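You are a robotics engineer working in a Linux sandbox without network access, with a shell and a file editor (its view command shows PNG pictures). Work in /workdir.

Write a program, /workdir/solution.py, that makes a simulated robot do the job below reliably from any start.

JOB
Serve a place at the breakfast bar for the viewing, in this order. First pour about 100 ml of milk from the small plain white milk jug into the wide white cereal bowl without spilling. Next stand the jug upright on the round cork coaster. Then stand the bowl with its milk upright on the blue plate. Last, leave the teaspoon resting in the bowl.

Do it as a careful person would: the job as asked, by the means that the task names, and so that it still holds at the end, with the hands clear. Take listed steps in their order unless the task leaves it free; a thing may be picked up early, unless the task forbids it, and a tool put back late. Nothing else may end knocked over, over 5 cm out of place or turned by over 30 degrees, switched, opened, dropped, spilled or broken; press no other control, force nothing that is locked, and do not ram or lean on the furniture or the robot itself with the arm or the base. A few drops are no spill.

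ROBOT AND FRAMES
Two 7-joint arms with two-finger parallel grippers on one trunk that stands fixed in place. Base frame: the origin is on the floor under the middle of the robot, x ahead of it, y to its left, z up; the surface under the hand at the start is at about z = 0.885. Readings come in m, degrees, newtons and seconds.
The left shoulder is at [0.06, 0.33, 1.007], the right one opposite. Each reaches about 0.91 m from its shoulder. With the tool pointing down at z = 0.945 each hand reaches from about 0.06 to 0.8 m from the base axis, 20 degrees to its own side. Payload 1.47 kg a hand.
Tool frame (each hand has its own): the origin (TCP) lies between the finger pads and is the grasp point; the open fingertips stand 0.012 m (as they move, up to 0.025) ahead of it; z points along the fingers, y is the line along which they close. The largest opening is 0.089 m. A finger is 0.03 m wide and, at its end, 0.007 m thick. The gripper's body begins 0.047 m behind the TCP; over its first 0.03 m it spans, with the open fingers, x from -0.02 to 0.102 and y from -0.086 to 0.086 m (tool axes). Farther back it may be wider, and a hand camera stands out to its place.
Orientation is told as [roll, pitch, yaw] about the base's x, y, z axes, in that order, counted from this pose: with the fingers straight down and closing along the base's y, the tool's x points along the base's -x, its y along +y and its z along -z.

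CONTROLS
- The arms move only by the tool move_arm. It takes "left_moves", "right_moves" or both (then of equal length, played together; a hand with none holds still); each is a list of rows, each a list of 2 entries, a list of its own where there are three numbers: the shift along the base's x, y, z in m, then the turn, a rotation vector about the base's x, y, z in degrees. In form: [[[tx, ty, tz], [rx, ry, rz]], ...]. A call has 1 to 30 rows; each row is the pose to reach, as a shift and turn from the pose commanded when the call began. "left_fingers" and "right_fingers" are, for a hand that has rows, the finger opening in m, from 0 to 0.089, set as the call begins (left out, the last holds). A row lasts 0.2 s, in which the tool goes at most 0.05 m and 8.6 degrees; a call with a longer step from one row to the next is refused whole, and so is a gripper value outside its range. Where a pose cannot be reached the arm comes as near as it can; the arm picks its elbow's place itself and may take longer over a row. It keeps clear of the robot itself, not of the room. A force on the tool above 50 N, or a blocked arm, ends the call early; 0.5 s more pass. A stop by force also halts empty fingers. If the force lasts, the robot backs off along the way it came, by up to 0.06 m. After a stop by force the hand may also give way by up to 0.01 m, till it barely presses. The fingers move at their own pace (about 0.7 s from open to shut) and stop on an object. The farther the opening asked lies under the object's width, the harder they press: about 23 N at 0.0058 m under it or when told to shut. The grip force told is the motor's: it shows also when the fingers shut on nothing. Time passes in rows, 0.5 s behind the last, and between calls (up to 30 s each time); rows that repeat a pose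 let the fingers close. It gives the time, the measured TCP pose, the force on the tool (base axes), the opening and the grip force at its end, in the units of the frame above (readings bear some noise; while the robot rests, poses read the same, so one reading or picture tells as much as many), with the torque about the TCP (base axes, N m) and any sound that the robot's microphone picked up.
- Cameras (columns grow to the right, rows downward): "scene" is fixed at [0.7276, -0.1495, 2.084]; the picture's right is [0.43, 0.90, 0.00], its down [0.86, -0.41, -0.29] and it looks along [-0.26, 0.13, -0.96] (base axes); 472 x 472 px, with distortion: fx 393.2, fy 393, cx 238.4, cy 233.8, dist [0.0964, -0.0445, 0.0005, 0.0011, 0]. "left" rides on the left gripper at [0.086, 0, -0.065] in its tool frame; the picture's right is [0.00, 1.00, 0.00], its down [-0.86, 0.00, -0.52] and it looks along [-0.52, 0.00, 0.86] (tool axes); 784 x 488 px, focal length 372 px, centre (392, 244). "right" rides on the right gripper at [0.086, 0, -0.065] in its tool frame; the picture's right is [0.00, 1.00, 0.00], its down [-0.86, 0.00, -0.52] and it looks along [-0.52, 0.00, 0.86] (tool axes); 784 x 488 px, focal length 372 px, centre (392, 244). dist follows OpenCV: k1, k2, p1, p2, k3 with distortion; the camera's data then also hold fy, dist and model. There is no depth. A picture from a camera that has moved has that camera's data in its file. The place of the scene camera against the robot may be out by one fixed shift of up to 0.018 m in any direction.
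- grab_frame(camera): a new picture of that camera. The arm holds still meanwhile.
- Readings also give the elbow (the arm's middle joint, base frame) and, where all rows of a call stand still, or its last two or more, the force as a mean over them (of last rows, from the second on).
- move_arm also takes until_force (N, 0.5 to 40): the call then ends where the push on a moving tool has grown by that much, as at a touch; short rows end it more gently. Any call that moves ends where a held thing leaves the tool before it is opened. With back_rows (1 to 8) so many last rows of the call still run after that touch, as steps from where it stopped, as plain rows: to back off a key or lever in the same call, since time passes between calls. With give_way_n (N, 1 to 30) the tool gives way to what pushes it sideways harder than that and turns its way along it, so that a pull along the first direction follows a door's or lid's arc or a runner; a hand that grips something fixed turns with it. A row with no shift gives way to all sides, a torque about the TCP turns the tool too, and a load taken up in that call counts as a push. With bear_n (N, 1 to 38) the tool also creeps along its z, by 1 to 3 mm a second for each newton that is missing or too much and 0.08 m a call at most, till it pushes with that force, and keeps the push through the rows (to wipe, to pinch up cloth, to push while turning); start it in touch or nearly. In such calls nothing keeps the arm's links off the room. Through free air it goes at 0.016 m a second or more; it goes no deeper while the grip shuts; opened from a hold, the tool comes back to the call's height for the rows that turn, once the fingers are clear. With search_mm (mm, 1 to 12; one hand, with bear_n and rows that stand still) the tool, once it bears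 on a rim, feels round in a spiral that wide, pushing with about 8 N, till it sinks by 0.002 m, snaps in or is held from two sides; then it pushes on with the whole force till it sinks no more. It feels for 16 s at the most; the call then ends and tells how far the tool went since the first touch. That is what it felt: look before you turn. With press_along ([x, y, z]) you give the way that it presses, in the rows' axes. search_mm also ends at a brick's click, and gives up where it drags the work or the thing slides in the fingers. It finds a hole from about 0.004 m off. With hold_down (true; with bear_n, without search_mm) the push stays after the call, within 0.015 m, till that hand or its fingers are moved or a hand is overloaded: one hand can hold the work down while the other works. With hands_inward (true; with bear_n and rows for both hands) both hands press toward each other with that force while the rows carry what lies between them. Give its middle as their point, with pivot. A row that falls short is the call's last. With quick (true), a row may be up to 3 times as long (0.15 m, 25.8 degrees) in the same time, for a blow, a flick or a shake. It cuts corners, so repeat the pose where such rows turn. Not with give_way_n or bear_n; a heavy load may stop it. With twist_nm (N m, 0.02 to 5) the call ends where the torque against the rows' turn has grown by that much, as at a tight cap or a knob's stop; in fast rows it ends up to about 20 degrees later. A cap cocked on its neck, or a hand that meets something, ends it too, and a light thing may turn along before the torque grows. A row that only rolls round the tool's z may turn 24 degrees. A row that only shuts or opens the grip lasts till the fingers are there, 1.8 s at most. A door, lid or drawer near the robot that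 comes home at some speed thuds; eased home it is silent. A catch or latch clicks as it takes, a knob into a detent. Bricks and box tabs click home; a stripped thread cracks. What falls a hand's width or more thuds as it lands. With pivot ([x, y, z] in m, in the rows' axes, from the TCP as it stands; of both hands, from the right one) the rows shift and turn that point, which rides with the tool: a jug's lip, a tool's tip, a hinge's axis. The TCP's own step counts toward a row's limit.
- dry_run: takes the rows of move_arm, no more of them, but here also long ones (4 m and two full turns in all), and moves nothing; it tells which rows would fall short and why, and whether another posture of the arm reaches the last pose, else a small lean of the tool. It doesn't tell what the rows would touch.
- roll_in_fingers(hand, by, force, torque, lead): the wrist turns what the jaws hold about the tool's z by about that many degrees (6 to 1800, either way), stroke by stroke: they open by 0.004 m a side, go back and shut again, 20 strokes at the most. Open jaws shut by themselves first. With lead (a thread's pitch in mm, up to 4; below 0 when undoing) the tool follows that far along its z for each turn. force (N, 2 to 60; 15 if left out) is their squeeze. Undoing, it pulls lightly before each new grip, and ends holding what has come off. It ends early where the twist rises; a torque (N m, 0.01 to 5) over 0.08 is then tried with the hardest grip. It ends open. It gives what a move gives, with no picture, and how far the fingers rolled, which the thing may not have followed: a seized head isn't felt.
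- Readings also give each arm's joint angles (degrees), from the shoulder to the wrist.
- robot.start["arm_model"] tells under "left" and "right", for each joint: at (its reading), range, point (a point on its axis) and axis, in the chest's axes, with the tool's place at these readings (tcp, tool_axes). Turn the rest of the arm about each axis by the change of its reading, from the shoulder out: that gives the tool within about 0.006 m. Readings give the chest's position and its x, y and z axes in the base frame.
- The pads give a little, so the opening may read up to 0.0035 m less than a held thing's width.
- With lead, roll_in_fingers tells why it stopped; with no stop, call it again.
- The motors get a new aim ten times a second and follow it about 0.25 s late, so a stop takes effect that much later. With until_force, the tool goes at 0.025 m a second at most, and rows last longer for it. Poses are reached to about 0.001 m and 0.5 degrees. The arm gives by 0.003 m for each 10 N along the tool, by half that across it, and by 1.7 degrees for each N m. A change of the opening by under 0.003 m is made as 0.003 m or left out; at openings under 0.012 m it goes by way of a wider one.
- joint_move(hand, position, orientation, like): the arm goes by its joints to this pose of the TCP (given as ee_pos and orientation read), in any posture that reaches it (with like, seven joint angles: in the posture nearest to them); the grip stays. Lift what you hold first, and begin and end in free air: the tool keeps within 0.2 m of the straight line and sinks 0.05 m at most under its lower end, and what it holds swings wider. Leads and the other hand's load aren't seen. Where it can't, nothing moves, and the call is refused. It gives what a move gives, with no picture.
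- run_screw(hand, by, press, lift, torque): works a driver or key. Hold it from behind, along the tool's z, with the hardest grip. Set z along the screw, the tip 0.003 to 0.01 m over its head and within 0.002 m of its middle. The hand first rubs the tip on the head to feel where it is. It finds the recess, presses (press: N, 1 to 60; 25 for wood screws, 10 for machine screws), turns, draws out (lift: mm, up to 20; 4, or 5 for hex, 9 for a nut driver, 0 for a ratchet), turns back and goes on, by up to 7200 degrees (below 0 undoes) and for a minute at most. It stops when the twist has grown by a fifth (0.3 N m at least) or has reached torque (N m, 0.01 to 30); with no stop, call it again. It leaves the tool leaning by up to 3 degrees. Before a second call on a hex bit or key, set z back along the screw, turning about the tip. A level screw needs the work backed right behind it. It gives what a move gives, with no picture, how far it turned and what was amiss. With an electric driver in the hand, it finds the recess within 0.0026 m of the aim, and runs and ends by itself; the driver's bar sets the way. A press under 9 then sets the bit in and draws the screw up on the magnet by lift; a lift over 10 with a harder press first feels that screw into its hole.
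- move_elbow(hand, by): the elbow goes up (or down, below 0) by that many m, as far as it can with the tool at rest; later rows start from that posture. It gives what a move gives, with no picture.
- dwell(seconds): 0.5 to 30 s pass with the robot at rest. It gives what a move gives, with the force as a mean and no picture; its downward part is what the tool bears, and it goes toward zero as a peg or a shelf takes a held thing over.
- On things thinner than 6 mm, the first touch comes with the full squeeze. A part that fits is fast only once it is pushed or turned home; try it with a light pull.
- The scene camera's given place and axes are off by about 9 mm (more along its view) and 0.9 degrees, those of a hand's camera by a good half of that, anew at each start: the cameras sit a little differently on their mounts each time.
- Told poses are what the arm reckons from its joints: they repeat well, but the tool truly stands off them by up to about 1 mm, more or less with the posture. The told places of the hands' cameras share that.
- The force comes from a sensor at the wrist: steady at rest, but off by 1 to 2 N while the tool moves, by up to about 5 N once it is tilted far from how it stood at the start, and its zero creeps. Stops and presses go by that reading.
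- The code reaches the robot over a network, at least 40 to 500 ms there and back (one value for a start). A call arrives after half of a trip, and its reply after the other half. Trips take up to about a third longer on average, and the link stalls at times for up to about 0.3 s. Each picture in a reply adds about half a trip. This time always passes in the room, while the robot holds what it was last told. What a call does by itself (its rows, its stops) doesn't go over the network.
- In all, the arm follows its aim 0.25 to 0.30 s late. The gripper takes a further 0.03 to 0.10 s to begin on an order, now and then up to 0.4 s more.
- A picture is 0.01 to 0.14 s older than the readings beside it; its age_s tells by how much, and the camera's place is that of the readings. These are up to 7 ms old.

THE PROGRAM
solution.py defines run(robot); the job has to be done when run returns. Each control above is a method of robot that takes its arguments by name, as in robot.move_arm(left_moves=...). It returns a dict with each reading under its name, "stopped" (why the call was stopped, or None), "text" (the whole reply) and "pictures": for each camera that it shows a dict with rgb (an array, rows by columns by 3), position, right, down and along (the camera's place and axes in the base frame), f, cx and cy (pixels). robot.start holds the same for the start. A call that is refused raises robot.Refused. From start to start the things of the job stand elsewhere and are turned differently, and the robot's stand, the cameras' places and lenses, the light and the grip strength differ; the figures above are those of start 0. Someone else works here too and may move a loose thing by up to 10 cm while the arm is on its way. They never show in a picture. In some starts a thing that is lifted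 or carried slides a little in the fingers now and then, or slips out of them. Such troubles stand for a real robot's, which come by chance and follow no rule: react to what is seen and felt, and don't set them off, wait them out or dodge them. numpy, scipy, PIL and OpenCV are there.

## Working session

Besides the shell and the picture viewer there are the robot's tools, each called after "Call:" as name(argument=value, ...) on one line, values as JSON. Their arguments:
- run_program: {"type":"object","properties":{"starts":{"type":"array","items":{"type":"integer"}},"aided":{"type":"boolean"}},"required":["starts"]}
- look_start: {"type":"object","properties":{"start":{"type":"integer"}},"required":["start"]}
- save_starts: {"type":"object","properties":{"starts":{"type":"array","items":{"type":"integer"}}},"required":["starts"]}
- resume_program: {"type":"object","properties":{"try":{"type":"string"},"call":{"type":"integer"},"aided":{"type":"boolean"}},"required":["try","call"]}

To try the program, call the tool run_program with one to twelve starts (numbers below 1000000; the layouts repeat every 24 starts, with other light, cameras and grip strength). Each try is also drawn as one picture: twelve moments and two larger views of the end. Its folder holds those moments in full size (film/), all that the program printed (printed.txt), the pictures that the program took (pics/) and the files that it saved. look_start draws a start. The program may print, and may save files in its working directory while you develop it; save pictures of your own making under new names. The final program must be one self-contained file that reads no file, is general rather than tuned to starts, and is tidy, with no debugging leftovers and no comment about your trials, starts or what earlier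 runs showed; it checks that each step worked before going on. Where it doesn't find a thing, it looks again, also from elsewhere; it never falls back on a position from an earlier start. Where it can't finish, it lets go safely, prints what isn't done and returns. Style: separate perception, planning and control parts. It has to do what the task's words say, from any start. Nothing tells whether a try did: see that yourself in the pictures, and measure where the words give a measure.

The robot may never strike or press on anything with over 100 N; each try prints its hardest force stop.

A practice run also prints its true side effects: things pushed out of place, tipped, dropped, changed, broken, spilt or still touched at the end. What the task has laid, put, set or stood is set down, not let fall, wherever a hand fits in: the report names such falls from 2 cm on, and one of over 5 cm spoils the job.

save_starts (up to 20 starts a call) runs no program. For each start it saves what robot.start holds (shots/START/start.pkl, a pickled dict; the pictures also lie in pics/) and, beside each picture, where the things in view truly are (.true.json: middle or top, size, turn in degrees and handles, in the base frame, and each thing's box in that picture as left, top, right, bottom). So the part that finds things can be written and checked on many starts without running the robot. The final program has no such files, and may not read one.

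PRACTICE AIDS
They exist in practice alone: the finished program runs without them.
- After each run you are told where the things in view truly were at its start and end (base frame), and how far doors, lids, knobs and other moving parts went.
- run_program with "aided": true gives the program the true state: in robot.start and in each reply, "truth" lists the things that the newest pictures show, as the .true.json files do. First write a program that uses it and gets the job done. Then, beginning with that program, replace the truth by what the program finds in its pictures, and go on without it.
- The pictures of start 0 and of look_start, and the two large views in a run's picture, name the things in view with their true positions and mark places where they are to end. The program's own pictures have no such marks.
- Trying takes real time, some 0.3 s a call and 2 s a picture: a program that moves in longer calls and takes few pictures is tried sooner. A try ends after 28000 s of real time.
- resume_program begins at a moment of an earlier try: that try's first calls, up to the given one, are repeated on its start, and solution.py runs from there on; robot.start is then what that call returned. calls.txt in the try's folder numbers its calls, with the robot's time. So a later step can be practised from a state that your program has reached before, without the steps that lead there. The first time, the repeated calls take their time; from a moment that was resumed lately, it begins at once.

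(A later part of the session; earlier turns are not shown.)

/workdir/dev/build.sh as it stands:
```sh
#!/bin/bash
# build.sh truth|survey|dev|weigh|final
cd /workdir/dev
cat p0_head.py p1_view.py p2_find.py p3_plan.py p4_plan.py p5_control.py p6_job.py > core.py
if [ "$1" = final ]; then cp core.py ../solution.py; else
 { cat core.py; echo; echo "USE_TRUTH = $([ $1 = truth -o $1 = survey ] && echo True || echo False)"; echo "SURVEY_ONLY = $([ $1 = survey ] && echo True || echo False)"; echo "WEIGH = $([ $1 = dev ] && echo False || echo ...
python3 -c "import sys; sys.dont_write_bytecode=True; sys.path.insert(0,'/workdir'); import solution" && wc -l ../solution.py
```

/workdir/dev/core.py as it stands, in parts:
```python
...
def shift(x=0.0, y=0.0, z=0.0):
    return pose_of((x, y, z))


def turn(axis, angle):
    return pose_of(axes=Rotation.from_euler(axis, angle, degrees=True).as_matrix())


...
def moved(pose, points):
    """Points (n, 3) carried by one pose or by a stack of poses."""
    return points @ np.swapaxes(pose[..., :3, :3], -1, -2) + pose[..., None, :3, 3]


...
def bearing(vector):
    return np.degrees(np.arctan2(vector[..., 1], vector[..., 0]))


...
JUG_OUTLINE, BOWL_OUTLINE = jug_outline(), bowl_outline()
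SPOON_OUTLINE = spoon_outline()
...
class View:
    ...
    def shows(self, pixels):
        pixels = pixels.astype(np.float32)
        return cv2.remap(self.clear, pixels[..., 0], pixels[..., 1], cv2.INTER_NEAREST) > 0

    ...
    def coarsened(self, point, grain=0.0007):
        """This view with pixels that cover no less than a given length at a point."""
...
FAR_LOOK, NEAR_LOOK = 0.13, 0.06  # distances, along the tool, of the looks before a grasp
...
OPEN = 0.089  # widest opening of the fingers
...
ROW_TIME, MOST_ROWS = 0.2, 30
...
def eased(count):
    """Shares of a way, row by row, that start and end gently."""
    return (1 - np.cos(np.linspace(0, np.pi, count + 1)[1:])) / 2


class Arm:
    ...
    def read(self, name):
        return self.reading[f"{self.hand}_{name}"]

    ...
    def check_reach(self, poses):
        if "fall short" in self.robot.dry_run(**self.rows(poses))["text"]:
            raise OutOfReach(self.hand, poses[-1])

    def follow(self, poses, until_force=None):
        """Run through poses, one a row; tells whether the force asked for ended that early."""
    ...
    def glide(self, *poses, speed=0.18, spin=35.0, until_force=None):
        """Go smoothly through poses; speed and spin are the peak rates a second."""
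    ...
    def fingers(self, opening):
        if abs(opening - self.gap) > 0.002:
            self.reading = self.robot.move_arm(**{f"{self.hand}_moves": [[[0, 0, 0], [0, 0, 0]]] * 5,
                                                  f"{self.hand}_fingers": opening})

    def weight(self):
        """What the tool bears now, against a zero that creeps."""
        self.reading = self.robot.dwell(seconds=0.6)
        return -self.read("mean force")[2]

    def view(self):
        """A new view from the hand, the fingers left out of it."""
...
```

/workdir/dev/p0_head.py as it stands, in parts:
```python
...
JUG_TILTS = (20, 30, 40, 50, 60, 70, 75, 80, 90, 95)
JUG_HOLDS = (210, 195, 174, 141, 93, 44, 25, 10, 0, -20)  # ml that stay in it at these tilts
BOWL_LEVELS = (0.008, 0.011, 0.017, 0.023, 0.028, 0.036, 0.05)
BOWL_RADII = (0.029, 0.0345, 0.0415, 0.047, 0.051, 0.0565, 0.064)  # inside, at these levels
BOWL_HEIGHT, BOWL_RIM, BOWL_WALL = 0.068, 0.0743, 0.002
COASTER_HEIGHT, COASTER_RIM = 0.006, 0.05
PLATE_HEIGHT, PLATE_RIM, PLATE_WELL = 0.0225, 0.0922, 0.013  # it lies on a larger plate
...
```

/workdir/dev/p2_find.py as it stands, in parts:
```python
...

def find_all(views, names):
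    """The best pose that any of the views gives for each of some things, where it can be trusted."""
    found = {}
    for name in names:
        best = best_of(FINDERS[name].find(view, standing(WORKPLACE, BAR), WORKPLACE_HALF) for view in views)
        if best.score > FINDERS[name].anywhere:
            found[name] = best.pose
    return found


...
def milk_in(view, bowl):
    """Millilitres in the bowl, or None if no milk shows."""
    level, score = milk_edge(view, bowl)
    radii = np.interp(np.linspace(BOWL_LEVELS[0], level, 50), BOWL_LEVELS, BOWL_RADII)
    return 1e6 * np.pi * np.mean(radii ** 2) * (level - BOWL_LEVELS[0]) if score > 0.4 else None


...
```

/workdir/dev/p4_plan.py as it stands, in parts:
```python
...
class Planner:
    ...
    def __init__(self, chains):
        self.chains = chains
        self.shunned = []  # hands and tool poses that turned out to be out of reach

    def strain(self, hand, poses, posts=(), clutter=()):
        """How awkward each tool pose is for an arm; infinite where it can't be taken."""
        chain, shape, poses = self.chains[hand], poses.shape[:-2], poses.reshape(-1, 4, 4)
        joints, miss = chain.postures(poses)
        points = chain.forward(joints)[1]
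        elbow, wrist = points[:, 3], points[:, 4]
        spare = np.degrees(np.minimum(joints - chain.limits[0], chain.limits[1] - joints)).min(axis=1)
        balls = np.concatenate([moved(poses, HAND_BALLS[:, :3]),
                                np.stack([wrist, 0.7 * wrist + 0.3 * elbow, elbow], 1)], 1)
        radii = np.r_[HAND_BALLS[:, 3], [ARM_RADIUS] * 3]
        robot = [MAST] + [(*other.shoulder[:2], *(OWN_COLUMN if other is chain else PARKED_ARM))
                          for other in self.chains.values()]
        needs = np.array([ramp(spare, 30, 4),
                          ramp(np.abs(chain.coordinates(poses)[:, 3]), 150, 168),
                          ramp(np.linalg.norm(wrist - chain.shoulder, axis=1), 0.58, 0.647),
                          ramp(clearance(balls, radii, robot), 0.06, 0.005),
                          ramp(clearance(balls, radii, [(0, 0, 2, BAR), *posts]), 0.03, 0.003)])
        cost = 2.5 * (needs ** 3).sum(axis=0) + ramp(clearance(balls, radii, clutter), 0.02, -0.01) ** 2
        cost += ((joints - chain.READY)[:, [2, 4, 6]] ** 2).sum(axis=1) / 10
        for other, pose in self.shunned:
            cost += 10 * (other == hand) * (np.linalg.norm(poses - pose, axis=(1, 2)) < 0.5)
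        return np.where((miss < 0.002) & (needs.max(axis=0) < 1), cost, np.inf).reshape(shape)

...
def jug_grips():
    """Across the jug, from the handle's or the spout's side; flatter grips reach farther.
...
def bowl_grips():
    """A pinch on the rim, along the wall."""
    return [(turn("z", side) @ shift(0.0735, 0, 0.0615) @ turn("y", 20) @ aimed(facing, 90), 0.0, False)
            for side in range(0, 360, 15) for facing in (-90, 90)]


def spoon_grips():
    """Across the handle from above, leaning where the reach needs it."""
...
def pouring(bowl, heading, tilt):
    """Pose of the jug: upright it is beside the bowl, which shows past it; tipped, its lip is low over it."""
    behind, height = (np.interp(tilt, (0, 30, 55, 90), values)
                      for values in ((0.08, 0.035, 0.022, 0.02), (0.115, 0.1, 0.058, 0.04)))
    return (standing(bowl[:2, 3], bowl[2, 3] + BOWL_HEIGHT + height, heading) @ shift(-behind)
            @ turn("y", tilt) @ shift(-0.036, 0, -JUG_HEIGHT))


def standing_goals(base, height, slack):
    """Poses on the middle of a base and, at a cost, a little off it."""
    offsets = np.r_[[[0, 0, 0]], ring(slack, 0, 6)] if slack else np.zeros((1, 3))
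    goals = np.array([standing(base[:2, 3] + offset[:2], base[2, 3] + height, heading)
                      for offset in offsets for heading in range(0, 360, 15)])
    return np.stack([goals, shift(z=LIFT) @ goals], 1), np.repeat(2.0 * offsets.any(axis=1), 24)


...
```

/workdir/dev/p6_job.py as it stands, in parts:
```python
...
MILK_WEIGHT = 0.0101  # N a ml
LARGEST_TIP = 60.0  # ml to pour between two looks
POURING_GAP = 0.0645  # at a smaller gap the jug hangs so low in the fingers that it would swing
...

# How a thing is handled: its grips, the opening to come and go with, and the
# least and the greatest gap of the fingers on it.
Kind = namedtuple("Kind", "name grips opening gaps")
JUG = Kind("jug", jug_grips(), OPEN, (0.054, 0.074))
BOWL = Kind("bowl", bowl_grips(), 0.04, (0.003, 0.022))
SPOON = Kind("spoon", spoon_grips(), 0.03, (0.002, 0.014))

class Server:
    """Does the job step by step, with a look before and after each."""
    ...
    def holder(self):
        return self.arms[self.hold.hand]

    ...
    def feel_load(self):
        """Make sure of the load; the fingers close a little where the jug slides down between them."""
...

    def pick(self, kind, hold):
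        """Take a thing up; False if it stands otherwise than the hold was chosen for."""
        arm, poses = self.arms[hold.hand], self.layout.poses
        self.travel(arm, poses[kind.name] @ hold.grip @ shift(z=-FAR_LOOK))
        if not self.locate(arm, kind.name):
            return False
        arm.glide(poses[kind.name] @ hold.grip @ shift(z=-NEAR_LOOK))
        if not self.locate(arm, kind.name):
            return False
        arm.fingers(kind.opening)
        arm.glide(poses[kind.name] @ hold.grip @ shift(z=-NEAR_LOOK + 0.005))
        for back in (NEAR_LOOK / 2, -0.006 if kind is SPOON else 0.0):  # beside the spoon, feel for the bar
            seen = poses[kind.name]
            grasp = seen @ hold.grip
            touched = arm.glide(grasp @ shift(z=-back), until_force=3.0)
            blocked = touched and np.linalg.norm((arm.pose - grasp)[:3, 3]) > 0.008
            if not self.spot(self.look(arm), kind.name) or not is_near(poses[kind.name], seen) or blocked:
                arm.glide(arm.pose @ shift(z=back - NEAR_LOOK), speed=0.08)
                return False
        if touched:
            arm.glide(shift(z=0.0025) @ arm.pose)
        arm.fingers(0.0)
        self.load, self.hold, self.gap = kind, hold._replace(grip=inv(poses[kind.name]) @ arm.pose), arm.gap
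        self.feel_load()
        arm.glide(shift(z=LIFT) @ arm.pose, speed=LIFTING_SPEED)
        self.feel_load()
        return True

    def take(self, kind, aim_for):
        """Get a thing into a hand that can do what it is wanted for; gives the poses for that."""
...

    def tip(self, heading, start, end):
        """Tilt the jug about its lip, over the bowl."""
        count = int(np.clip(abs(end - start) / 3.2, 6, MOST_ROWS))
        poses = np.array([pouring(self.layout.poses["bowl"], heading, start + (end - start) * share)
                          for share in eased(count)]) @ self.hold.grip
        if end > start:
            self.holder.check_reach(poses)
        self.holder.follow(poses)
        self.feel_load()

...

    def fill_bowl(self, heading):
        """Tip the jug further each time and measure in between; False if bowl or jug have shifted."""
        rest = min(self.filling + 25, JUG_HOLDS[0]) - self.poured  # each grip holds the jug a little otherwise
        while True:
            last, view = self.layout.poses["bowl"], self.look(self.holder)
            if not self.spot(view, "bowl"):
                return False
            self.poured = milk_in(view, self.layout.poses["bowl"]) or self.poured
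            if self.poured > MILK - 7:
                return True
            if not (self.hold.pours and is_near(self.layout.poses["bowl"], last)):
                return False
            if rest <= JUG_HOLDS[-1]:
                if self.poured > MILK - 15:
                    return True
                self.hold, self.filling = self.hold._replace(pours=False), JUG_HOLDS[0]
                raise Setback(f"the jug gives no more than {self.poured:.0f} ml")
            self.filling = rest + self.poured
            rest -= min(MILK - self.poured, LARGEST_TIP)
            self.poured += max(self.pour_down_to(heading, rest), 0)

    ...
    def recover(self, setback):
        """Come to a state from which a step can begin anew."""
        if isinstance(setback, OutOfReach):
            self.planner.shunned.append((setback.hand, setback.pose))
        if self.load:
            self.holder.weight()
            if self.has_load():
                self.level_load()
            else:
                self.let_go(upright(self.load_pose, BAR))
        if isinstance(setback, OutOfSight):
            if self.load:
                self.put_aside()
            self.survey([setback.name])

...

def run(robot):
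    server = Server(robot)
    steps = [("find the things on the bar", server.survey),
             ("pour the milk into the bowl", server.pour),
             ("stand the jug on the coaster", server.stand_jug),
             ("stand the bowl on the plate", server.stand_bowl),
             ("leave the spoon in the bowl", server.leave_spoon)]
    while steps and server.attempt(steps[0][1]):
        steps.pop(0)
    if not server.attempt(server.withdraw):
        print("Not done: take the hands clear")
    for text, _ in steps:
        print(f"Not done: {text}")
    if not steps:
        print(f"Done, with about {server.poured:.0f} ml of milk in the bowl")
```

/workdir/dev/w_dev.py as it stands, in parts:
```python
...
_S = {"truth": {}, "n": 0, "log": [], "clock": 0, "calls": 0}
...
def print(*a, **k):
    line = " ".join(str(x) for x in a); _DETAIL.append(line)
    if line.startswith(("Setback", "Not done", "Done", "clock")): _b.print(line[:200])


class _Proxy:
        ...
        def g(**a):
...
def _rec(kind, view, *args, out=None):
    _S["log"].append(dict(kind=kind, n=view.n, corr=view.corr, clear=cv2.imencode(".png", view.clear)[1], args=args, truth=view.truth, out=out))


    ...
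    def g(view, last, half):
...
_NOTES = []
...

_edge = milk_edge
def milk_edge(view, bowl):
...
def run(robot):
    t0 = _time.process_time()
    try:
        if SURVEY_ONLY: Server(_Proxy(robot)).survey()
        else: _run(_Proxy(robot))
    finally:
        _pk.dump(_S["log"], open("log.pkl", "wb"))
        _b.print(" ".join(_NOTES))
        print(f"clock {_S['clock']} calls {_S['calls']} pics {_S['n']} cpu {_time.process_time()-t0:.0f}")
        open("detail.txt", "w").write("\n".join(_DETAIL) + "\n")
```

```bash
cd /workdir/dev; python3 - <<'EOF'
import re
p=open('p2_find.py').read()
p=p.replace('''def find_all(views, names):''','''def shows_at(view, shape, pose):
    """Whether a thing is still at a pose, in a view so close that only a part of it shows."""
    near = view.coarsened(moved(pose, shape.points).mean(axis=0), 0.001)
    fit = fit_outline(near, 0.4 * near.light, shape, pose, [0.003, 0.003, 0, 0, 0, 3], (4, 2.5, 1.5), 0.25)
    return fit.score > 0.42


def find_all(views, names):''')
open('p2_find.py','w').write(p)
p=open('p6_job.py').read()
a=p.index("        arm.fingers(kind.opening)\n        arm.glide(poses[kind.name] @ hold.grip @ shift(z=-NEAR_LOOK + 0.005))")
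b=p.index("        arm.fingers(0.0)")
p=p[:a]+'''        if not self.close_in(arm, kind, poses[kind.name] @ hold.grip):
            return False
'''+p[b:]
p=p.replace('''    def pick(self, kind, hold):''','''    def close_in(self, arm, kind, grasp):
        """Feel the last of the way to a grasp; draws back and gives False if the thing has shifted."""
        arm.fingers(kind.opening)
        arm.glide(grasp @ shift(z=0.005 - NEAR_LOOK))
        for back in (NEAR_LOOK / 2, -0.006 if kind is SPOON else 0.0):  # beside the spoon, feel for the bar
            touched = arm.glide(grasp @ shift(z=-back), until_force=3.0)
            blocked = touched and np.linalg.norm((arm.pose - grasp)[:3, 3]) > 0.008
            if blocked or not shows_at(arm.view(), kind.outline, self.layout.poses[kind.name]):
                self.planner.shun(arm.hand, grasp)
                arm.glide(grasp @ shift(z=-NEAR_LOOK), speed=0.08)
                return False
        if touched:
            arm.glide(shift(z=0.0025) @ arm.pose)
        return True

    def pick(self, kind, hold):''')
p=p.replace('''# How a thing is handled: its grips, the opening to come and go with, and the
# least and the greatest gap of the fingers on it.
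Kind = namedtuple("Kind", "name grips opening gaps")
JUG = Kind("jug", jug_grips(), OPEN, (0.054, 0.074))
BOWL = Kind("bowl", bowl_grips(), 0.04, (0.003, 0.022))
SPOON = Kind("spoon", spoon_grips(), 0.03, (0.002, 0.014))''','''# How a thing is handled: its outline, its grips, the opening to come and go with,
# and the least and the greatest gap of the fingers on it.
Kind = namedtuple("Kind", "name outline grips opening gaps")
JUG = Kind("jug", JUG_OUTLINE, jug_grips(), OPEN, (0.054, 0.074))
BOWL = Kind("bowl", BOWL_OUTLINE, bowl_grips(), 0.04, (0.003, 0.022))
SPOON = Kind("spoon", SPOON_OUTLINE, spoon_grips(), 0.03, (0.002, 0.014))''')
p=p.replace("self.planner.shunned.append((setback.hand, setback.pose))","self.planner.shun(setback.hand, setback.pose)")
open('p6_job.py','w').write(p)
p=open('p4_plan.py').read()
p=p.replace('''        self.shunned = []  # hands and tool poses that turned out to be out of reach
''','''        self.shunned = []

    def shun(self, hand, pose):
        """Keep away from a tool pose that the arm has failed to get to."""
        self.shunned.append((hand, pose))
''')
p=p.replace("cost += 10 * (other == hand) * (np.linalg.norm(poses - pose, axis=(1, 2)) < 0.5)","cost += 10 * (other == hand) * (np.linalg.norm((poses - pose) * (1, 1, 1, 12), axis=(1, 2)) < 0.5)")
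open('p4_plan.py','w').write(p)
p=open('w_dev.py').read()
p=p.replace('''_edge = milk_edge''','''_sa = shows_at
def shows_at(view, shape, pose):
    name = {id(JUG_OUTLINE): "jug", id(BOWL_OUTLINE): "bowl", id(SPOON_OUTLINE): "spoon"}[id(shape)]
    global fit_outline
    f0 = fit_outline; box_ = []
    def f(*a): box_.append(f0(*a)); return box_[-1]
    fit_outline = f
    r = _sa(view, shape, pose); fit_outline = f0
    _rec("close", view, name, pose, out=box_[0].score); print(f"   [{_S['calls']}] pic{view.n} close {name} {box_[0].score:.2f}")
    if box_[0].score < 0.55: _NOTES.append(f"close-{name}@{view.n}:{box_[0].score:.2f}")
    return r
_edge = milk_edge''')
p=p.replace('''def run(robot):
    t0''','''def _dump(self):
    self.take(BOWL, aim_at_plate); arm = self.holder
    arm.glide(shift(z=0.09) @ arm.pose); P = self.load_pose; g = self.hold.grip; a = bearing(g[:3, 3])
    best = None
    for sign in (1, -1):
        poses = [P @ turn("z", a) @ shift(0, 0, 0.05) @ turn("x", sign * t) @ shift(0, 0, -0.05) @ turn("z", -a) @ g for t in np.linspace(0, 85, 31)[1:]]
        try:
            arm.check_reach(np.array(poses)); back = arm.pose
            arm.follow(np.array(poses)); self.robot.dwell(seconds=6); arm.follow(np.array(poses[::-1])); break
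        except Setback as e: print("Setback", e)
    raise SystemExit
if DUMP: Server.stand_bowl = _dump


def run(robot):
    t0''')
p=p.replace("    finally:\n        _pk.dump","    except SystemExit: pass\n    finally:\n        _pk.dump")
p=p.replace('_b.print(" ".join(_NOTES))','_b.print(" ".join(_NOTES)[:700])')
open('w_dev.py','w').write(p)
s=open('build.sh').read()
s=s.replace('''echo "WEIGH = $([ $1 = dev ] && echo False || echo True)";''','''echo "WEIGH = $([ $1 = weigh ] && echo True || echo False)"; echo "DUMP = $([ $1 = dump ] && echo True || echo False)";''')
open('build.sh','w').write(s)
EOF
./build.sh dump
```

```text
1746 ../solution.py
```

Call:
run_program(starts=[56,57,59], aided=true)

```text
start 56: the program ran to its end; ended at 177 s after 77 calls; force stops 0; side effects: spilled 92 ml or g; bowl is still touched; something was spilt; picture: runs/019_start56/film.png
truly, at the start (base frame, m): milk jug middle [0.746, 0.066, 0.935], turned 141.0 degrees; cereal bowl middle [0.469, -0.216, 0.919], turned -123.0 degrees; coaster middle [0.745, -0.103, 0.888], turned -25.0 degrees; side plate middle [0.35, 0.065, 0.903], turned -90.0 degrees; teaspoon middle [0.225, 0.471, 0.892], turned 104.0 degrees; washing-up liquid pump middle [0.588, 0.83, 1.043], slid to -0.0 (shut 0.0, open 0.013); tap lever middle [0.64, 0.645, 0.966], turned to 0.0 degrees (shut 0.0, open 50.0); washing-up liquid bottle middle [0.575, 0.83, 0.946], turned -90.0 degrees; teacup middle [0.595, 0.51, 0.92], turned 110.0 degrees; round place mat middle [0.35, 0.755, 0.887], turned -90.0 degrees; plug middle [0.678, 0.81, 0.901], turned 90.0 degrees; teapot lid middle [0.71, 0.403, 0.992], turned -90.0 degrees; tea bag middle [0.731, 0.545, 0.894]; teapot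 middle [0.71, 0.405, 0.936], turned -90.0 degrees; tea tray middle [0.66, 0.405, 0.893], turned -90.0 degrees; dinner plate middle [0.35, 0.065, 0.899], turned -90.0 degrees
truly, at the end (base frame, m): milk jug middle [0.736, -0.085, 0.941], turned 119.0 degrees; cereal bowl middle [0.471, -0.215, 1.036], turned -124.0 degrees; coaster middle [0.745, -0.103, 0.888], turned -25.0 degrees; side plate middle [0.35, 0.065, 0.903], turned -90.0 degrees; teaspoon middle [0.225, 0.471, 0.892], turned 104.0 degrees; dinner plate middle [0.35, 0.065, 0.899], turned -90.0 degrees; round place mat middle [0.35, 0.065, 0.886], turned -90.0 degrees
truly, parts that move: washing-up liquid pump slides from 0 (shut) to 13 (open) mm: -0 at the start, -0 to -0 on the way, -0 at the end; tap lever turns from 0 (shut) to 50 (open) degrees: 0 at the start, 0 to 0 on the way, 0 at the end
ml0/0.08 w-18 ml0/0.06 w36 ml54/0.76 w65 ml111/0.79 close-bowl@18:0.53
clock 177.0 calls 77 pics 18 cpu 31

start 57: the program ran to its end; ended at 175 s after 78 calls; force stops 0; side effects: spilled 93 ml or g; bowl is still touched; something was spilt; picture: runs/019_start57/film.png
truly, at the start (base frame, m): milk jug middle [0.742, 0.047, 0.935], turned -180.0 degrees; cereal bowl middle [0.364, -0.442, 0.919], turned -31.0 degrees; coaster middle [0.857, -0.149, 0.888], turned -82.0 degrees; side plate middle [0.35, -0.035, 0.903], turned -90.0 degrees; teaspoon middle [0.387, 0.292, 0.892], turned 158.0 degrees; dinner plate middle [0.35, -0.035, 0.899], turned -90.0 degrees; round place mat middle [0.35, -0.035, 0.886], turned -90.0 degrees; teacup middle [0.595, 0.2, 0.92], turned -110.0 degrees
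truly, at the end (base frame, m): milk jug middle [0.837, -0.151, 0.941], turned 180.0 degrees; cereal bowl middle [0.362, -0.442, 1.034], turned -32.0 degrees; coaster middle [0.857, -0.149, 0.888], turned -82.0 degrees; side plate middle [0.35, -0.035, 0.903], turned -90.0 degrees; teaspoon middle [0.387, 0.292, 0.892], turned 158.0 degrees
Setback the right arm can't reach [ 0.3  -0.49  1.05]
gap-jug69.3>68.7 ml0/0.06 w20 ml0/0.08 w15 ml50/0.79 w78 ml111/0.82
clock 174.8 calls 78 pics 18 cpu 33

start 59: the program ran to its end; ended at 222 s after 97 calls; force stops 0; side effects: spilled 82 ml or g; bowl is still touched; something was spilt; picture: runs/019_start59/film.png
truly, at the start (base frame, m): milk jug middle [0.819, -0.227, 0.935], turned 11.0 degrees; cereal bowl middle [0.304, -0.471, 0.919], turned -113.0 degrees; coaster middle [0.657, -0.291, 0.888], turned -115.0 degrees; side plate middle [0.35, -0.135, 0.903], turned -90.0 degrees; teaspoon middle [0.307, 0.294, 0.892], turned 108.0 degrees; dinner plate middle [0.35, -0.135, 0.899], turned -90.0 degrees; round place mat middle [0.35, -0.135, 0.886], turned -90.0 degrees; teacup middle [0.595, 0.1, 0.92], turned -110.0 degrees
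truly, at the end (base frame, m): milk jug middle [0.639, -0.295, 0.941], turned -164.0 degrees; cereal bowl middle [0.303, -0.469, 1.035], turned -113.0 degrees; coaster middle [0.657, -0.291, 0.888], turned -115.0 degrees; side plate middle [0.35, -0.135, 0.903], turned -90.0 degrees; teaspoon middle [0.307, 0.294, 0.892], turned 108.0 degrees; dinner plate middle [0.35, -0.135, 0.899], turned -90.0 degrees; round place mat middle [0.35, -0.135, 0.886], turned -90.0 degrees
truly, parts that move: tap lever turns from 0 (shut) to 50 (open) degrees: 0 at the start, 0 to 0 on the way, 0 at the end
Setback the right arm can't reach [ 0.24 -0.52  1.05]
ml0/0.09 w-8 ml0/0.10 w24 ml23/0.78 w73 ml99/0.81
clock 221.9 calls 97 pics 22 cpu 47
```

View /workdir/runs/019_start56/film.png

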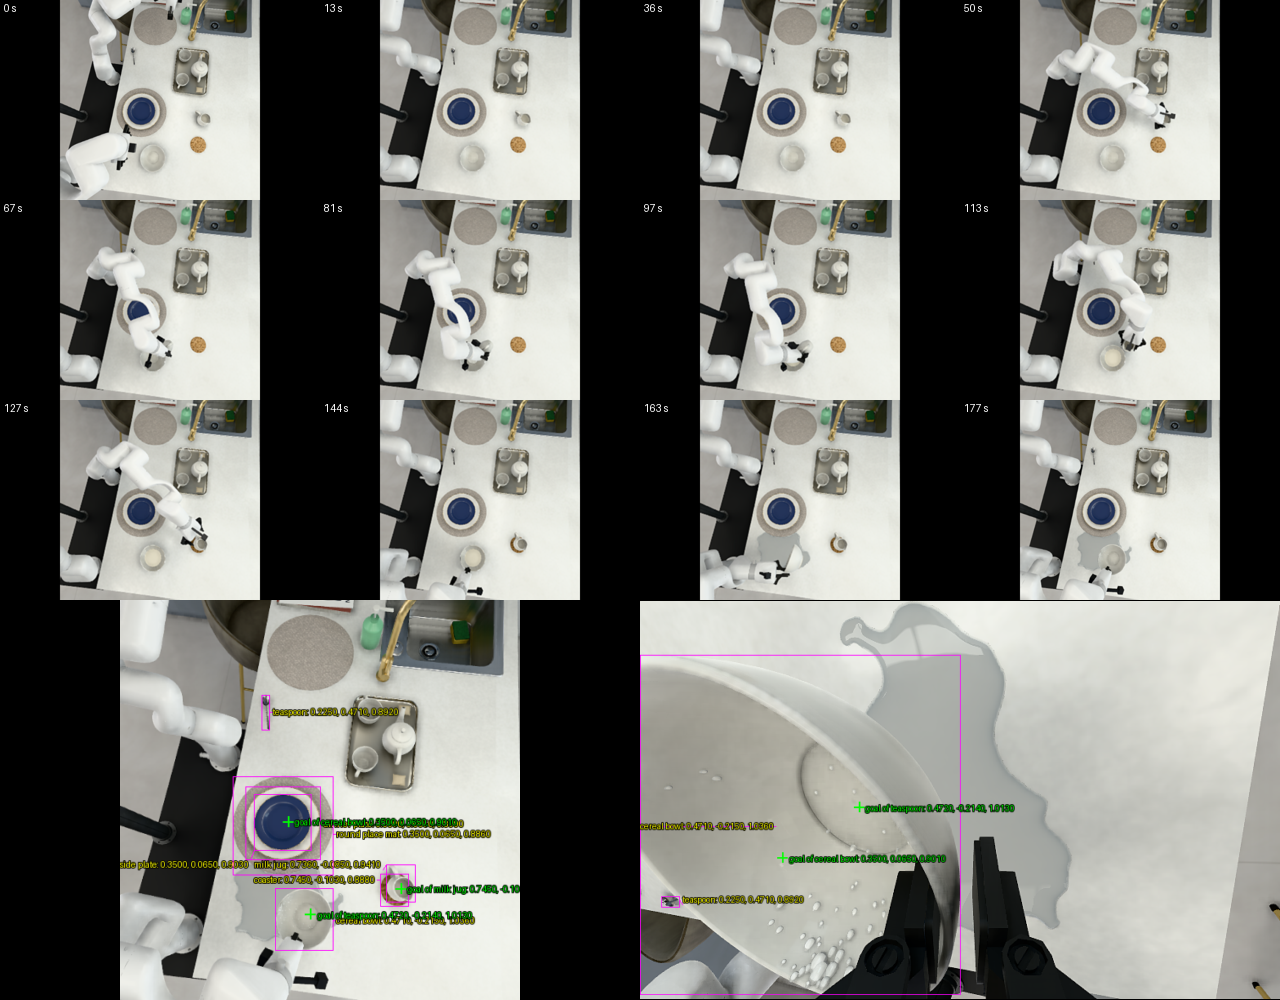

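```bash
cd /workdir/runs; grep -h -E "MILK|TIP|held jug|shut" 019_start5[679]/detail.txt; ls 019_start56/film; tail -8 019_start56/calls.txt
```

```text
   [22] shut gap 0.0687 force 19.2 F [-0.8, 0.7, -0.2] z 0.9582
   pic9 held jug tilt 0/0 off [-1. -2. -1.] gap 0.0687
   pic9 MILK None [0.0115 0.0841]
   [32] TIP to rest 150 weighed -18
   pic10 held jug tilt 1/0 off [-1. -1. -1.] gap 0.0687
   pic10 MILK None [0.0115 0.0636]
   [39] TIP to rest 90 weighed 36
   pic11 held jug tilt 0/0 off [-0. -2. -1.] gap 0.0687
   pic11 MILK 54.123111874207105 [0.02   0.7614]
   [46] TIP to rest 44 weighed 65
   pic12 held jug tilt 0/0 off [-1. -2. -1.] gap 0.0687
   pic12 MILK 111.44336565687541 [0.028  0.7879]
   pic13 held jug tilt 0/0 off [-1. -2. -1.] gap 0.0687
   [71] shut gap 0.0127 force 19.9 F [0.1, 0.1, -0.6] z 0.9461
   [21] shut gap 0.0693 force 27.7 F [1.4, 0.0, 2.0] z 0.9579
   pic9 held jug tilt 0/0 off [-0. -1.  1.] gap 0.0687
   pic9 MILK None [0.0115 0.0588]
   [32] TIP to rest 150 weighed 20
   pic10 held jug tilt 1/0 off [-0. -0.  0.] gap 0.0687
   pic10 MILK None [0.0115 0.0774]
   [39] TIP to rest 90 weighed 15
   pic11 held jug tilt 0/0 off [-0. -1.  0.] gap 0.0687
   pic11 MILK 49.58496097541484 [0.0193 0.7864]
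   [46] TIP to rest 40 weighed 78
   pic12 held jug tilt 0/0 off [-0. -1.  0.] gap 0.0687
   pic12 MILK 111.44336565687541 [0.028  0.8184]
   pic13 held jug tilt 0/0 off [-0. -1. -0.] gap 0.0687
   [71] shut gap 0.0125 force 28.2 F [0.2, 0.7, 1.2] z 0.9468
   [21] shut gap 0.0619 force 28.0 F [-0.5, 1.2, 1.0] z 0.9850
   [40] shut gap 0.0700 force 27.5 F [0.7, -2.3, 0.8] z 0.9533
   pic13 held jug tilt 0/0 off [ 1.  1. -1.] gap 0.07
   pic13 MILK None [0.0115 0.0925]
   [52] TIP to rest 150 weighed -8
   pic14 held jug tilt 0/0 off [ 1.  1. -2.] gap 0.07
   pic14 MILK None [0.0115 0.1012]
   [59] TIP to rest 90 weighed 24
   pic15 held jug tilt 0/0 off [ 0.  0. -1.] gap 0.07
   pic15 MILK 23.053360708128718 [0.0143 0.781 ]
   [66] TIP to rest 30 weighed 73
   pic16 held jug tilt 0/0 off [ 1.  1. -1.] gap 0.07
   pic16 MILK 99.4809588240775 [0.0265 0.815 ]
   pic17 held jug tilt 0/0 off [ 1.  0. -1.] gap 0.07
   [90] shut gap 0.0129 force 27.9 F [0.1, 0.5, 0.4] z 0.9471
00_0s.png
01_13s.png
02_36s.png
03_50s.png
04_67s.png
05_81s.png
06_97s.png
07_113s.png
08_127s.png
09_144s.png
10_163s.png
11_177s.png
70 148.9 s grab_frame
71 151.9 s move_arm
72 154.4 s move_arm
73 155.9 s move_arm
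74 156.1 s dry_run
75 162.8 s move_arm
76 169.4 s dwell
77 177.0 s move_arm
```

```bash
cd /workdir/dev; python3 - <<'EOF'
import numpy as np
L=(0.008, 0.011, 0.017, 0.023, 0.028, 0.036, 0.05);R=(0.029, 0.0345, 0.0415, 0.047, 0.051, 0.0565, 0.064)
print([round(0.845*1e6*np.pi*np.mean(np.interp(np.linspace(L[0],l,50),L,R)**2)*(l-L[0]),1) for l in L])
p=open('p0_head.py').read()
p=p.replace('''BOWL_RADII = (0.029, 0.0345, 0.0415, 0.047, 0.051, 0.0565, 0.064)  # inside, at these levels
''','''BOWL_RADII = (0.029, 0.0345, 0.0415, 0.047, 0.051, 0.0565, 0.064)  # inside, at these levels
BOWL_HOLDS = (0, 8, 31, 62, 94, 156, 291)  # ml up to these levels
''')
p=p.replace("JUG_HOLDS = (210, 195, 174, 141, 93, 44, 25, 10, 0, -20)","JUG_HOLDS = (215, 201, 180, 146, 96, 45, 25, 10, 0, -20)")
open('p0_head.py','w').write(p)
p=open('p2_find.py').read()
p=p.replace('''    radii = np.interp(np.linspace(BOWL_LEVELS[0], level, 50), BOWL_LEVELS, BOWL_RADII)
    return 1e6 * np.pi * np.mean(radii ** 2) * (level - BOWL_LEVELS[0]) if score > 0.4 else None
''','''    return np.interp(level, BOWL_LEVELS, BOWL_HOLDS) if score > 0.4 else None
''')
open('p2_find.py','w').write(p)
p=open('p6_job.py').read()
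p=p.replace("LARGEST_TIP = 60.0","LARGEST_TIP = 90.0")
a=p.index("    def tip(self");b=p.index("    def fill_bowl")
p=p[:a]+'''    def tip(self, heading, start, end, rate):
        """Tilt the jug about its lip, over the bowl, at a mean rate a second."""
        count = int(np.clip(abs(end - start) / rate / ROW_TIME, 6, MOST_ROWS))
        poses = np.array([pouring(self.layout.poses["bowl"], heading, start + (end - start) * share)
                          for share in eased(count)]) @ self.hold.grip
        if end > start:
            self.holder.check_reach(poses)
        self.holder.follow(poses)
        self.feel_load()

    def pour_down_to(self, heading, rest):
        """Tip the jug till it holds no more than a rest, and back; gives the ml by which it grew lighter."""
        brim, tilt = tilt_for(self.filling - self.poured), tilt_for(rest)
        before = self.holder.weight()
        self.tip(heading, 0, brim, 18)
        self.tip(heading, brim, tilt, 6)
        self.robot.dwell(seconds=2.0)
        self.tip(heading, tilt, 0, 18)
        return (before - self.holder.weight()) / MILK_WEIGHT

'''+p[b:]
open('p6_job.py','w').write(p)
p=open('p4_plan.py').read()
p=p.replace('''def standing_goals(''','''def tilt_for(rest):
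    """The tilt at which so many ml stay in the jug."""
    return np.interp(-rest, np.negative(JUG_HOLDS), JUG_TILTS)


def standing_goals(''')
open('p4_plan.py','w').write(p)
EOF
./build.sh dump
```

```text
[np.float64(0.0), np.float64(8.0), np.float64(31.1), np.float64(62.3), np.float64(94.2), np.float64(155.5), np.float64(290.4)]
1752 ../solution.py
```

Call:
run_program(starts=[60,61,62,63,64,65], aided=true)

```text
start 60: the program ran to its end; ended at 171 s after 74 calls; force stops 0; side effects: spilled 96 ml or g; bowl is still touched; something was spilt; picture: runs/020_start60/film.png
truly, at the start (base frame, m): milk jug middle [0.708, -0.124, 0.935], turned -116.0 degrees; cereal bowl middle [0.374, -0.151, 0.919], turned 52.0 degrees; coaster middle [0.782, -0.435, 0.888], turned -139.0 degrees; side plate middle [0.576, 0.081, 0.903], turned -135.0 degrees; teaspoon middle [0.731, 0.365, 0.892], turned -27.0 degrees
truly, at the end (base frame, m): milk jug middle [0.767, -0.433, 0.941], turned 166.0 degrees; cereal bowl middle [0.374, -0.151, 1.036], turned 51.0 degrees; coaster middle [0.782, -0.435, 0.888], turned -139.0 degrees; side plate middle [0.576, 0.081, 0.903], turned -135.0 degrees; teaspoon middle [0.731, 0.365, 0.892], turned -27.0 degrees; dinner plate middle [0.576, 0.081, 0.899], turned -135.0 degrees; round place mat middle [0.576, 0.081, 0.886], turned -135.0 degrees
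Setback the right arm can't reach [ 0.36 -0.23  1.05]
gap-jug70.8>69.3 ml0/0.14 w-1 ml20/0.74 w72 ml98/0.81
clock 170.9 calls 74 pics 17 cpu 35

start 61: the program ran to its end; ended at 495 s after 224 calls; force stops 0; side effects: milk jug broken; spilled 137 ml or g; milk jug was dropped, not set down; something was spilt; picture: runs/020_start61/film.png
truly, at the start (base frame, m): milk jug middle [0.759, 0.05, 0.935], turned 161.0 degrees; cereal bowl middle [0.505, -0.202, 0.919], turned -145.0 degrees; coaster middle [0.848, -0.086, 0.888], turned -89.0 degrees; side plate middle [0.4, 0.115, 0.903], turned -90.0 degrees; teaspoon middle [0.332, 0.421, 0.892], turned -176.0 degrees; dinner plate middle [0.4, 0.115, 0.899], turned -90.0 degrees; round place mat middle [0.4, 0.115, 0.886], turned -90.0 degrees
truly, at the end (base frame, m): milk jug middle [1.926, -29.41, -59.992], turned 180.0 degrees; cereal bowl middle [0.505, -0.202, 0.919], turned -145.0 degrees; coaster middle [0.848, -0.086, 0.888], turned -89.0 degrees; side plate middle [0.4, 0.115, 0.903], turned -90.0 degrees; teaspoon middle [0.332, 0.421, 0.892], turned -176.0 degrees
Setback: stopped in row 9 (right hand): the held thing left the tool; the commanded pose is now the measured one
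Setback: stopped in row 8 (right hand): the held thing left the tool; the commanded pose is now the measured one
Setback: the jug isn't where it should be
Setback: can't find the jug
Setback: the jug isn't where it should be
Setback: can't find the jug
Not done: pour the milk into the bowl
Not done: stand the jug on the coaster
Not done: stand the bowl on the plate
Not done: leave the spoon in the bowl
jug@9:moved59 gap-jug69.1>61.7 ml0/0.14 gap-jug61.7>60.7 gap-jug69.1>66.5 ml0/0.14 gap-jug66.5>66.0 gap-jug66.0>64.8 gap-jug64.8>64.3 w29 ml0/0.12 gap-jug64.3>63.1 jug@21:moved32 gap-jug68.9>67.2 ml0/0.14 gap-jug67.2>66.0 gap-jug66.0>65.5 w-5 ml0/0.12 gap-jug65.3>64.8 w15 ml0/0.12 gap-jug64.8>62.9 gap-jug62.9>59.5 w-5 ml0/0.12 jug@30:miss0.33 jug@31:miss0.49 jug@47:miss0.27 jug@48:miss0.48
clock 494.8 calls 224 pics 63 cpu 125

start 62: the program ran to its end; ended at 218 s after 93 calls; force stops 0; side effects: spilled 97 ml or g; bowl is still touched; something was spilt; picture: runs/020_start62/film.png
truly, at the start (base frame, m): milk jug middle [0.828, 0.071, 0.935], turned -179.0 degrees; cereal bowl middle [0.647, -0.409, 0.919], turned -103.0 degrees; coaster middle [0.764, -0.068, 0.888], turned -19.0 degrees; side plate middle [0.45, 0.015, 0.903], turned -90.0 degrees; teaspoon middle [0.362, 0.427, 0.892], turned 133.0 degrees; round place mat middle [0.45, 0.705, 0.887], turned -90.0 degrees; washing-up liquid pump middle [0.688, 0.78, 1.043], slid to -0.0 (shut 0.0, open 0.013); tap lever middle [0.74, 0.594, 0.966], turned to 0.0 degrees (shut 0.0, open 50.0); teacup middle [0.695, 0.46, 0.92], turned 110.0 degrees; dinner plate middle [0.45, 0.015, 0.899], turned -90.0 degrees
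truly, at the end (base frame, m): milk jug middle [0.747, -0.067, 0.941], turned 177.0 degrees; cereal bowl middle [0.648, -0.408, 1.036], turned -103.0 degrees; coaster middle [0.764, -0.068, 0.888], turned -19.0 degrees; side plate middle [0.45, 0.015, 0.903], turned -90.0 degrees; teaspoon middle [0.362, 0.427, 0.892], turned 133.0 degrees
truly, parts that move: washing-up liquid pump slides from 0 (shut) to 13 (open) mm: -0 at the start, -0 to -0 on the way, -0 at the end; tap lever turns from 0 (shut) to 50 (open) degrees: 0 at the start, 0 to 0 on the way, 0 at the end
ml0/0.03 w15 ml13/0.69 w73 ml98/0.69 gap-jug70.9>68.4
clock 217.6 calls 93 pics 21 cpu 48

start 63: the program ran to its end; ended at 233 s after 105 calls; force stops 0; side effects: spilled 98 ml or g; bowl is still touched; something was spilt; picture: runs/020_start63/film.png
truly, at the start (base frame, m): milk jug middle [0.604, 0.252, 0.935], turned 17.0 degrees; cereal bowl middle [0.383, -0.05, 0.919], turned 173.0 degrees; coaster middle [0.831, -0.007, 0.888], turned -39.0 degrees; side plate middle [0.35, 0.365, 0.903], turned -90.0 degrees; teaspoon middle [0.413, 0.776, 0.892], turned -9.0 degrees; dinner plate middle [0.35, 0.365, 0.899], turned -90.0 degrees; round place mat middle [0.35, 0.365, 0.886], turned -90.0 degrees
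truly, at the end (base frame, m): milk jug middle [0.82, -0.025, 0.941], turned -119.0 degrees; cereal bowl middle [0.383, -0.051, 1.035], turned 173.0 degrees; coaster middle [0.831, -0.007, 0.888], turned -39.0 degrees; side plate middle [0.35, 0.365, 0.903], turned -90.0 degrees; teaspoon middle [0.413, 0.776, 0.892], turned -9.0 degrees
ml0/0.07 w2 ml0/0.06 w105 ml88/0.76 w0 ml100/0.77
clock 232.7 calls 105 pics 22 cpu 46

start 64: the program ran to its end; ended at 464 s after 175 calls; force stops 0; side effects: milk jug tipped; spilled 147 ml or g; something was spilt; picture: runs/020_start64/film.png
truly, at the start (base frame, m): milk jug middle [0.806, 0.098, 0.935], turned -7.0 degrees; cereal bowl middle [0.385, -0.228, 0.919], turned 62.0 degrees; coaster middle [0.797, -0.139, 0.888], turned -139.0 degrees; side plate middle [0.45, 0.115, 0.903], turned -90.0 degrees; teaspoon middle [0.441, 0.41, 0.892], turned 27.0 degrees; round place mat middle [0.45, 0.805, 0.887], turned -90.0 degrees; tap lever middle [0.74, 0.694, 0.966], turned to 0.0 degrees (shut 0.0, open 50.0); teacup middle [0.695, 0.56, 0.92], turned 110.0 degrees; washing-up liquid pump middle [0.688, 0.88, 1.043], slid to -0.0 (shut 0.0, open 0.013); washing-up liquid bottle middle [0.675, 0.88, 0.946], turned -90.0 degrees; teapot lid middle [0.81, 0.453, 0.992], turned -90.0 degrees; teacup middle [0.695, 0.35, 0.92], turned -110.0 degrees; tea tray middle [0.76, 0.455, 0.893], turned -90.0 degrees; teapot middle [0.81, 0.455, 0.936], turned -90.0 degrees; tea bag middle [0.831, 0.595, 0.894]
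truly, at the end (base frame, m): milk jug middle [0.683, 0.004, 0.914], turned -84.0 degrees; cereal bowl middle [0.385, -0.227, 0.919], turned 62.0 degrees; coaster middle [0.797, -0.139, 0.888], turned -139.0 degrees; side plate middle [0.45, 0.115, 0.903], turned -90.0 degrees; teaspoon middle [0.441, 0.41, 0.892], turned 27.0 degrees
truly, parts that move: tap lever turns from 0 (shut) to 50 (open) degrees: 0 at the start, 0 to 0 on the way, 0 at the end; washing-up liquid pump slides from 0 (shut) to 13 (open) mm: -0 at the start, -0 to -0 on the way, -0 at the end
Setback: the jug isn't where it should be
Setback: can't find the jug
Setback: the jug isn't where it should be
Setback: can't find the jug
Setback: the jug isn't where it should be
Setback: can't find the jug
Not done: pour the milk into the bowl
Not done: stand the jug on the coaster
Not done: stand the bowl on the plate
Not done: leave the spoon in the bowl
gap-jug71.1>60.9 ml0/0.06 jug@14:miss0.08 jug@15:miss0.27 jug@31:miss0.12 jug@32:miss0.16 jug@48:miss0.12 jug@49:miss0.32
clock 463.1 calls 175 pics 64 cpu 130

start 65: the program ran to its end; ended at 233 s after 96 calls; force stops 0; side effects: spilled 96 ml or g; bowl is still touched; something was spilt; picture: runs/020_start65/film.png
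truly, at the start (base frame, m): milk jug middle [0.764, 0.198, 0.935], turned 153.0 degrees; cereal bowl middle [0.289, -0.095, 0.919], turned -101.0 degrees; coaster middle [0.853, -0.045, 0.888], turned -56.0 degrees; side plate middle [0.35, 0.165, 0.903], turned -90.0 degrees; teaspoon middle [0.302, 0.398, 0.892], turned 179.0 degrees; dinner plate middle [0.35, 0.165, 0.899], turned -90.0 degrees; round place mat middle [0.35, 0.165, 0.886], turned -90.0 degrees
truly, at the end (base frame, m): milk jug middle [0.833, -0.051, 0.941], turned -165.0 degrees; cereal bowl middle [0.288, -0.095, 1.035], turned -100.0 degrees; coaster middle [0.853, -0.045, 0.888], turned -55.0 degrees; side plate middle [0.35, 0.165, 0.903], turned -90.0 degrees; teaspoon middle [0.302, 0.398, 0.892], turned 179.0 degrees; dinner plate middle [0.35, 0.165, 0.899], turned -90.0 degrees; round place mat middle [0.35, 0.165, 0.886], turned -90.0 degrees
ml0/0.09 w4 ml12/0.71 w81 ml98/0.78
clock 232.8 calls 96 pics 21 cpu 47
```

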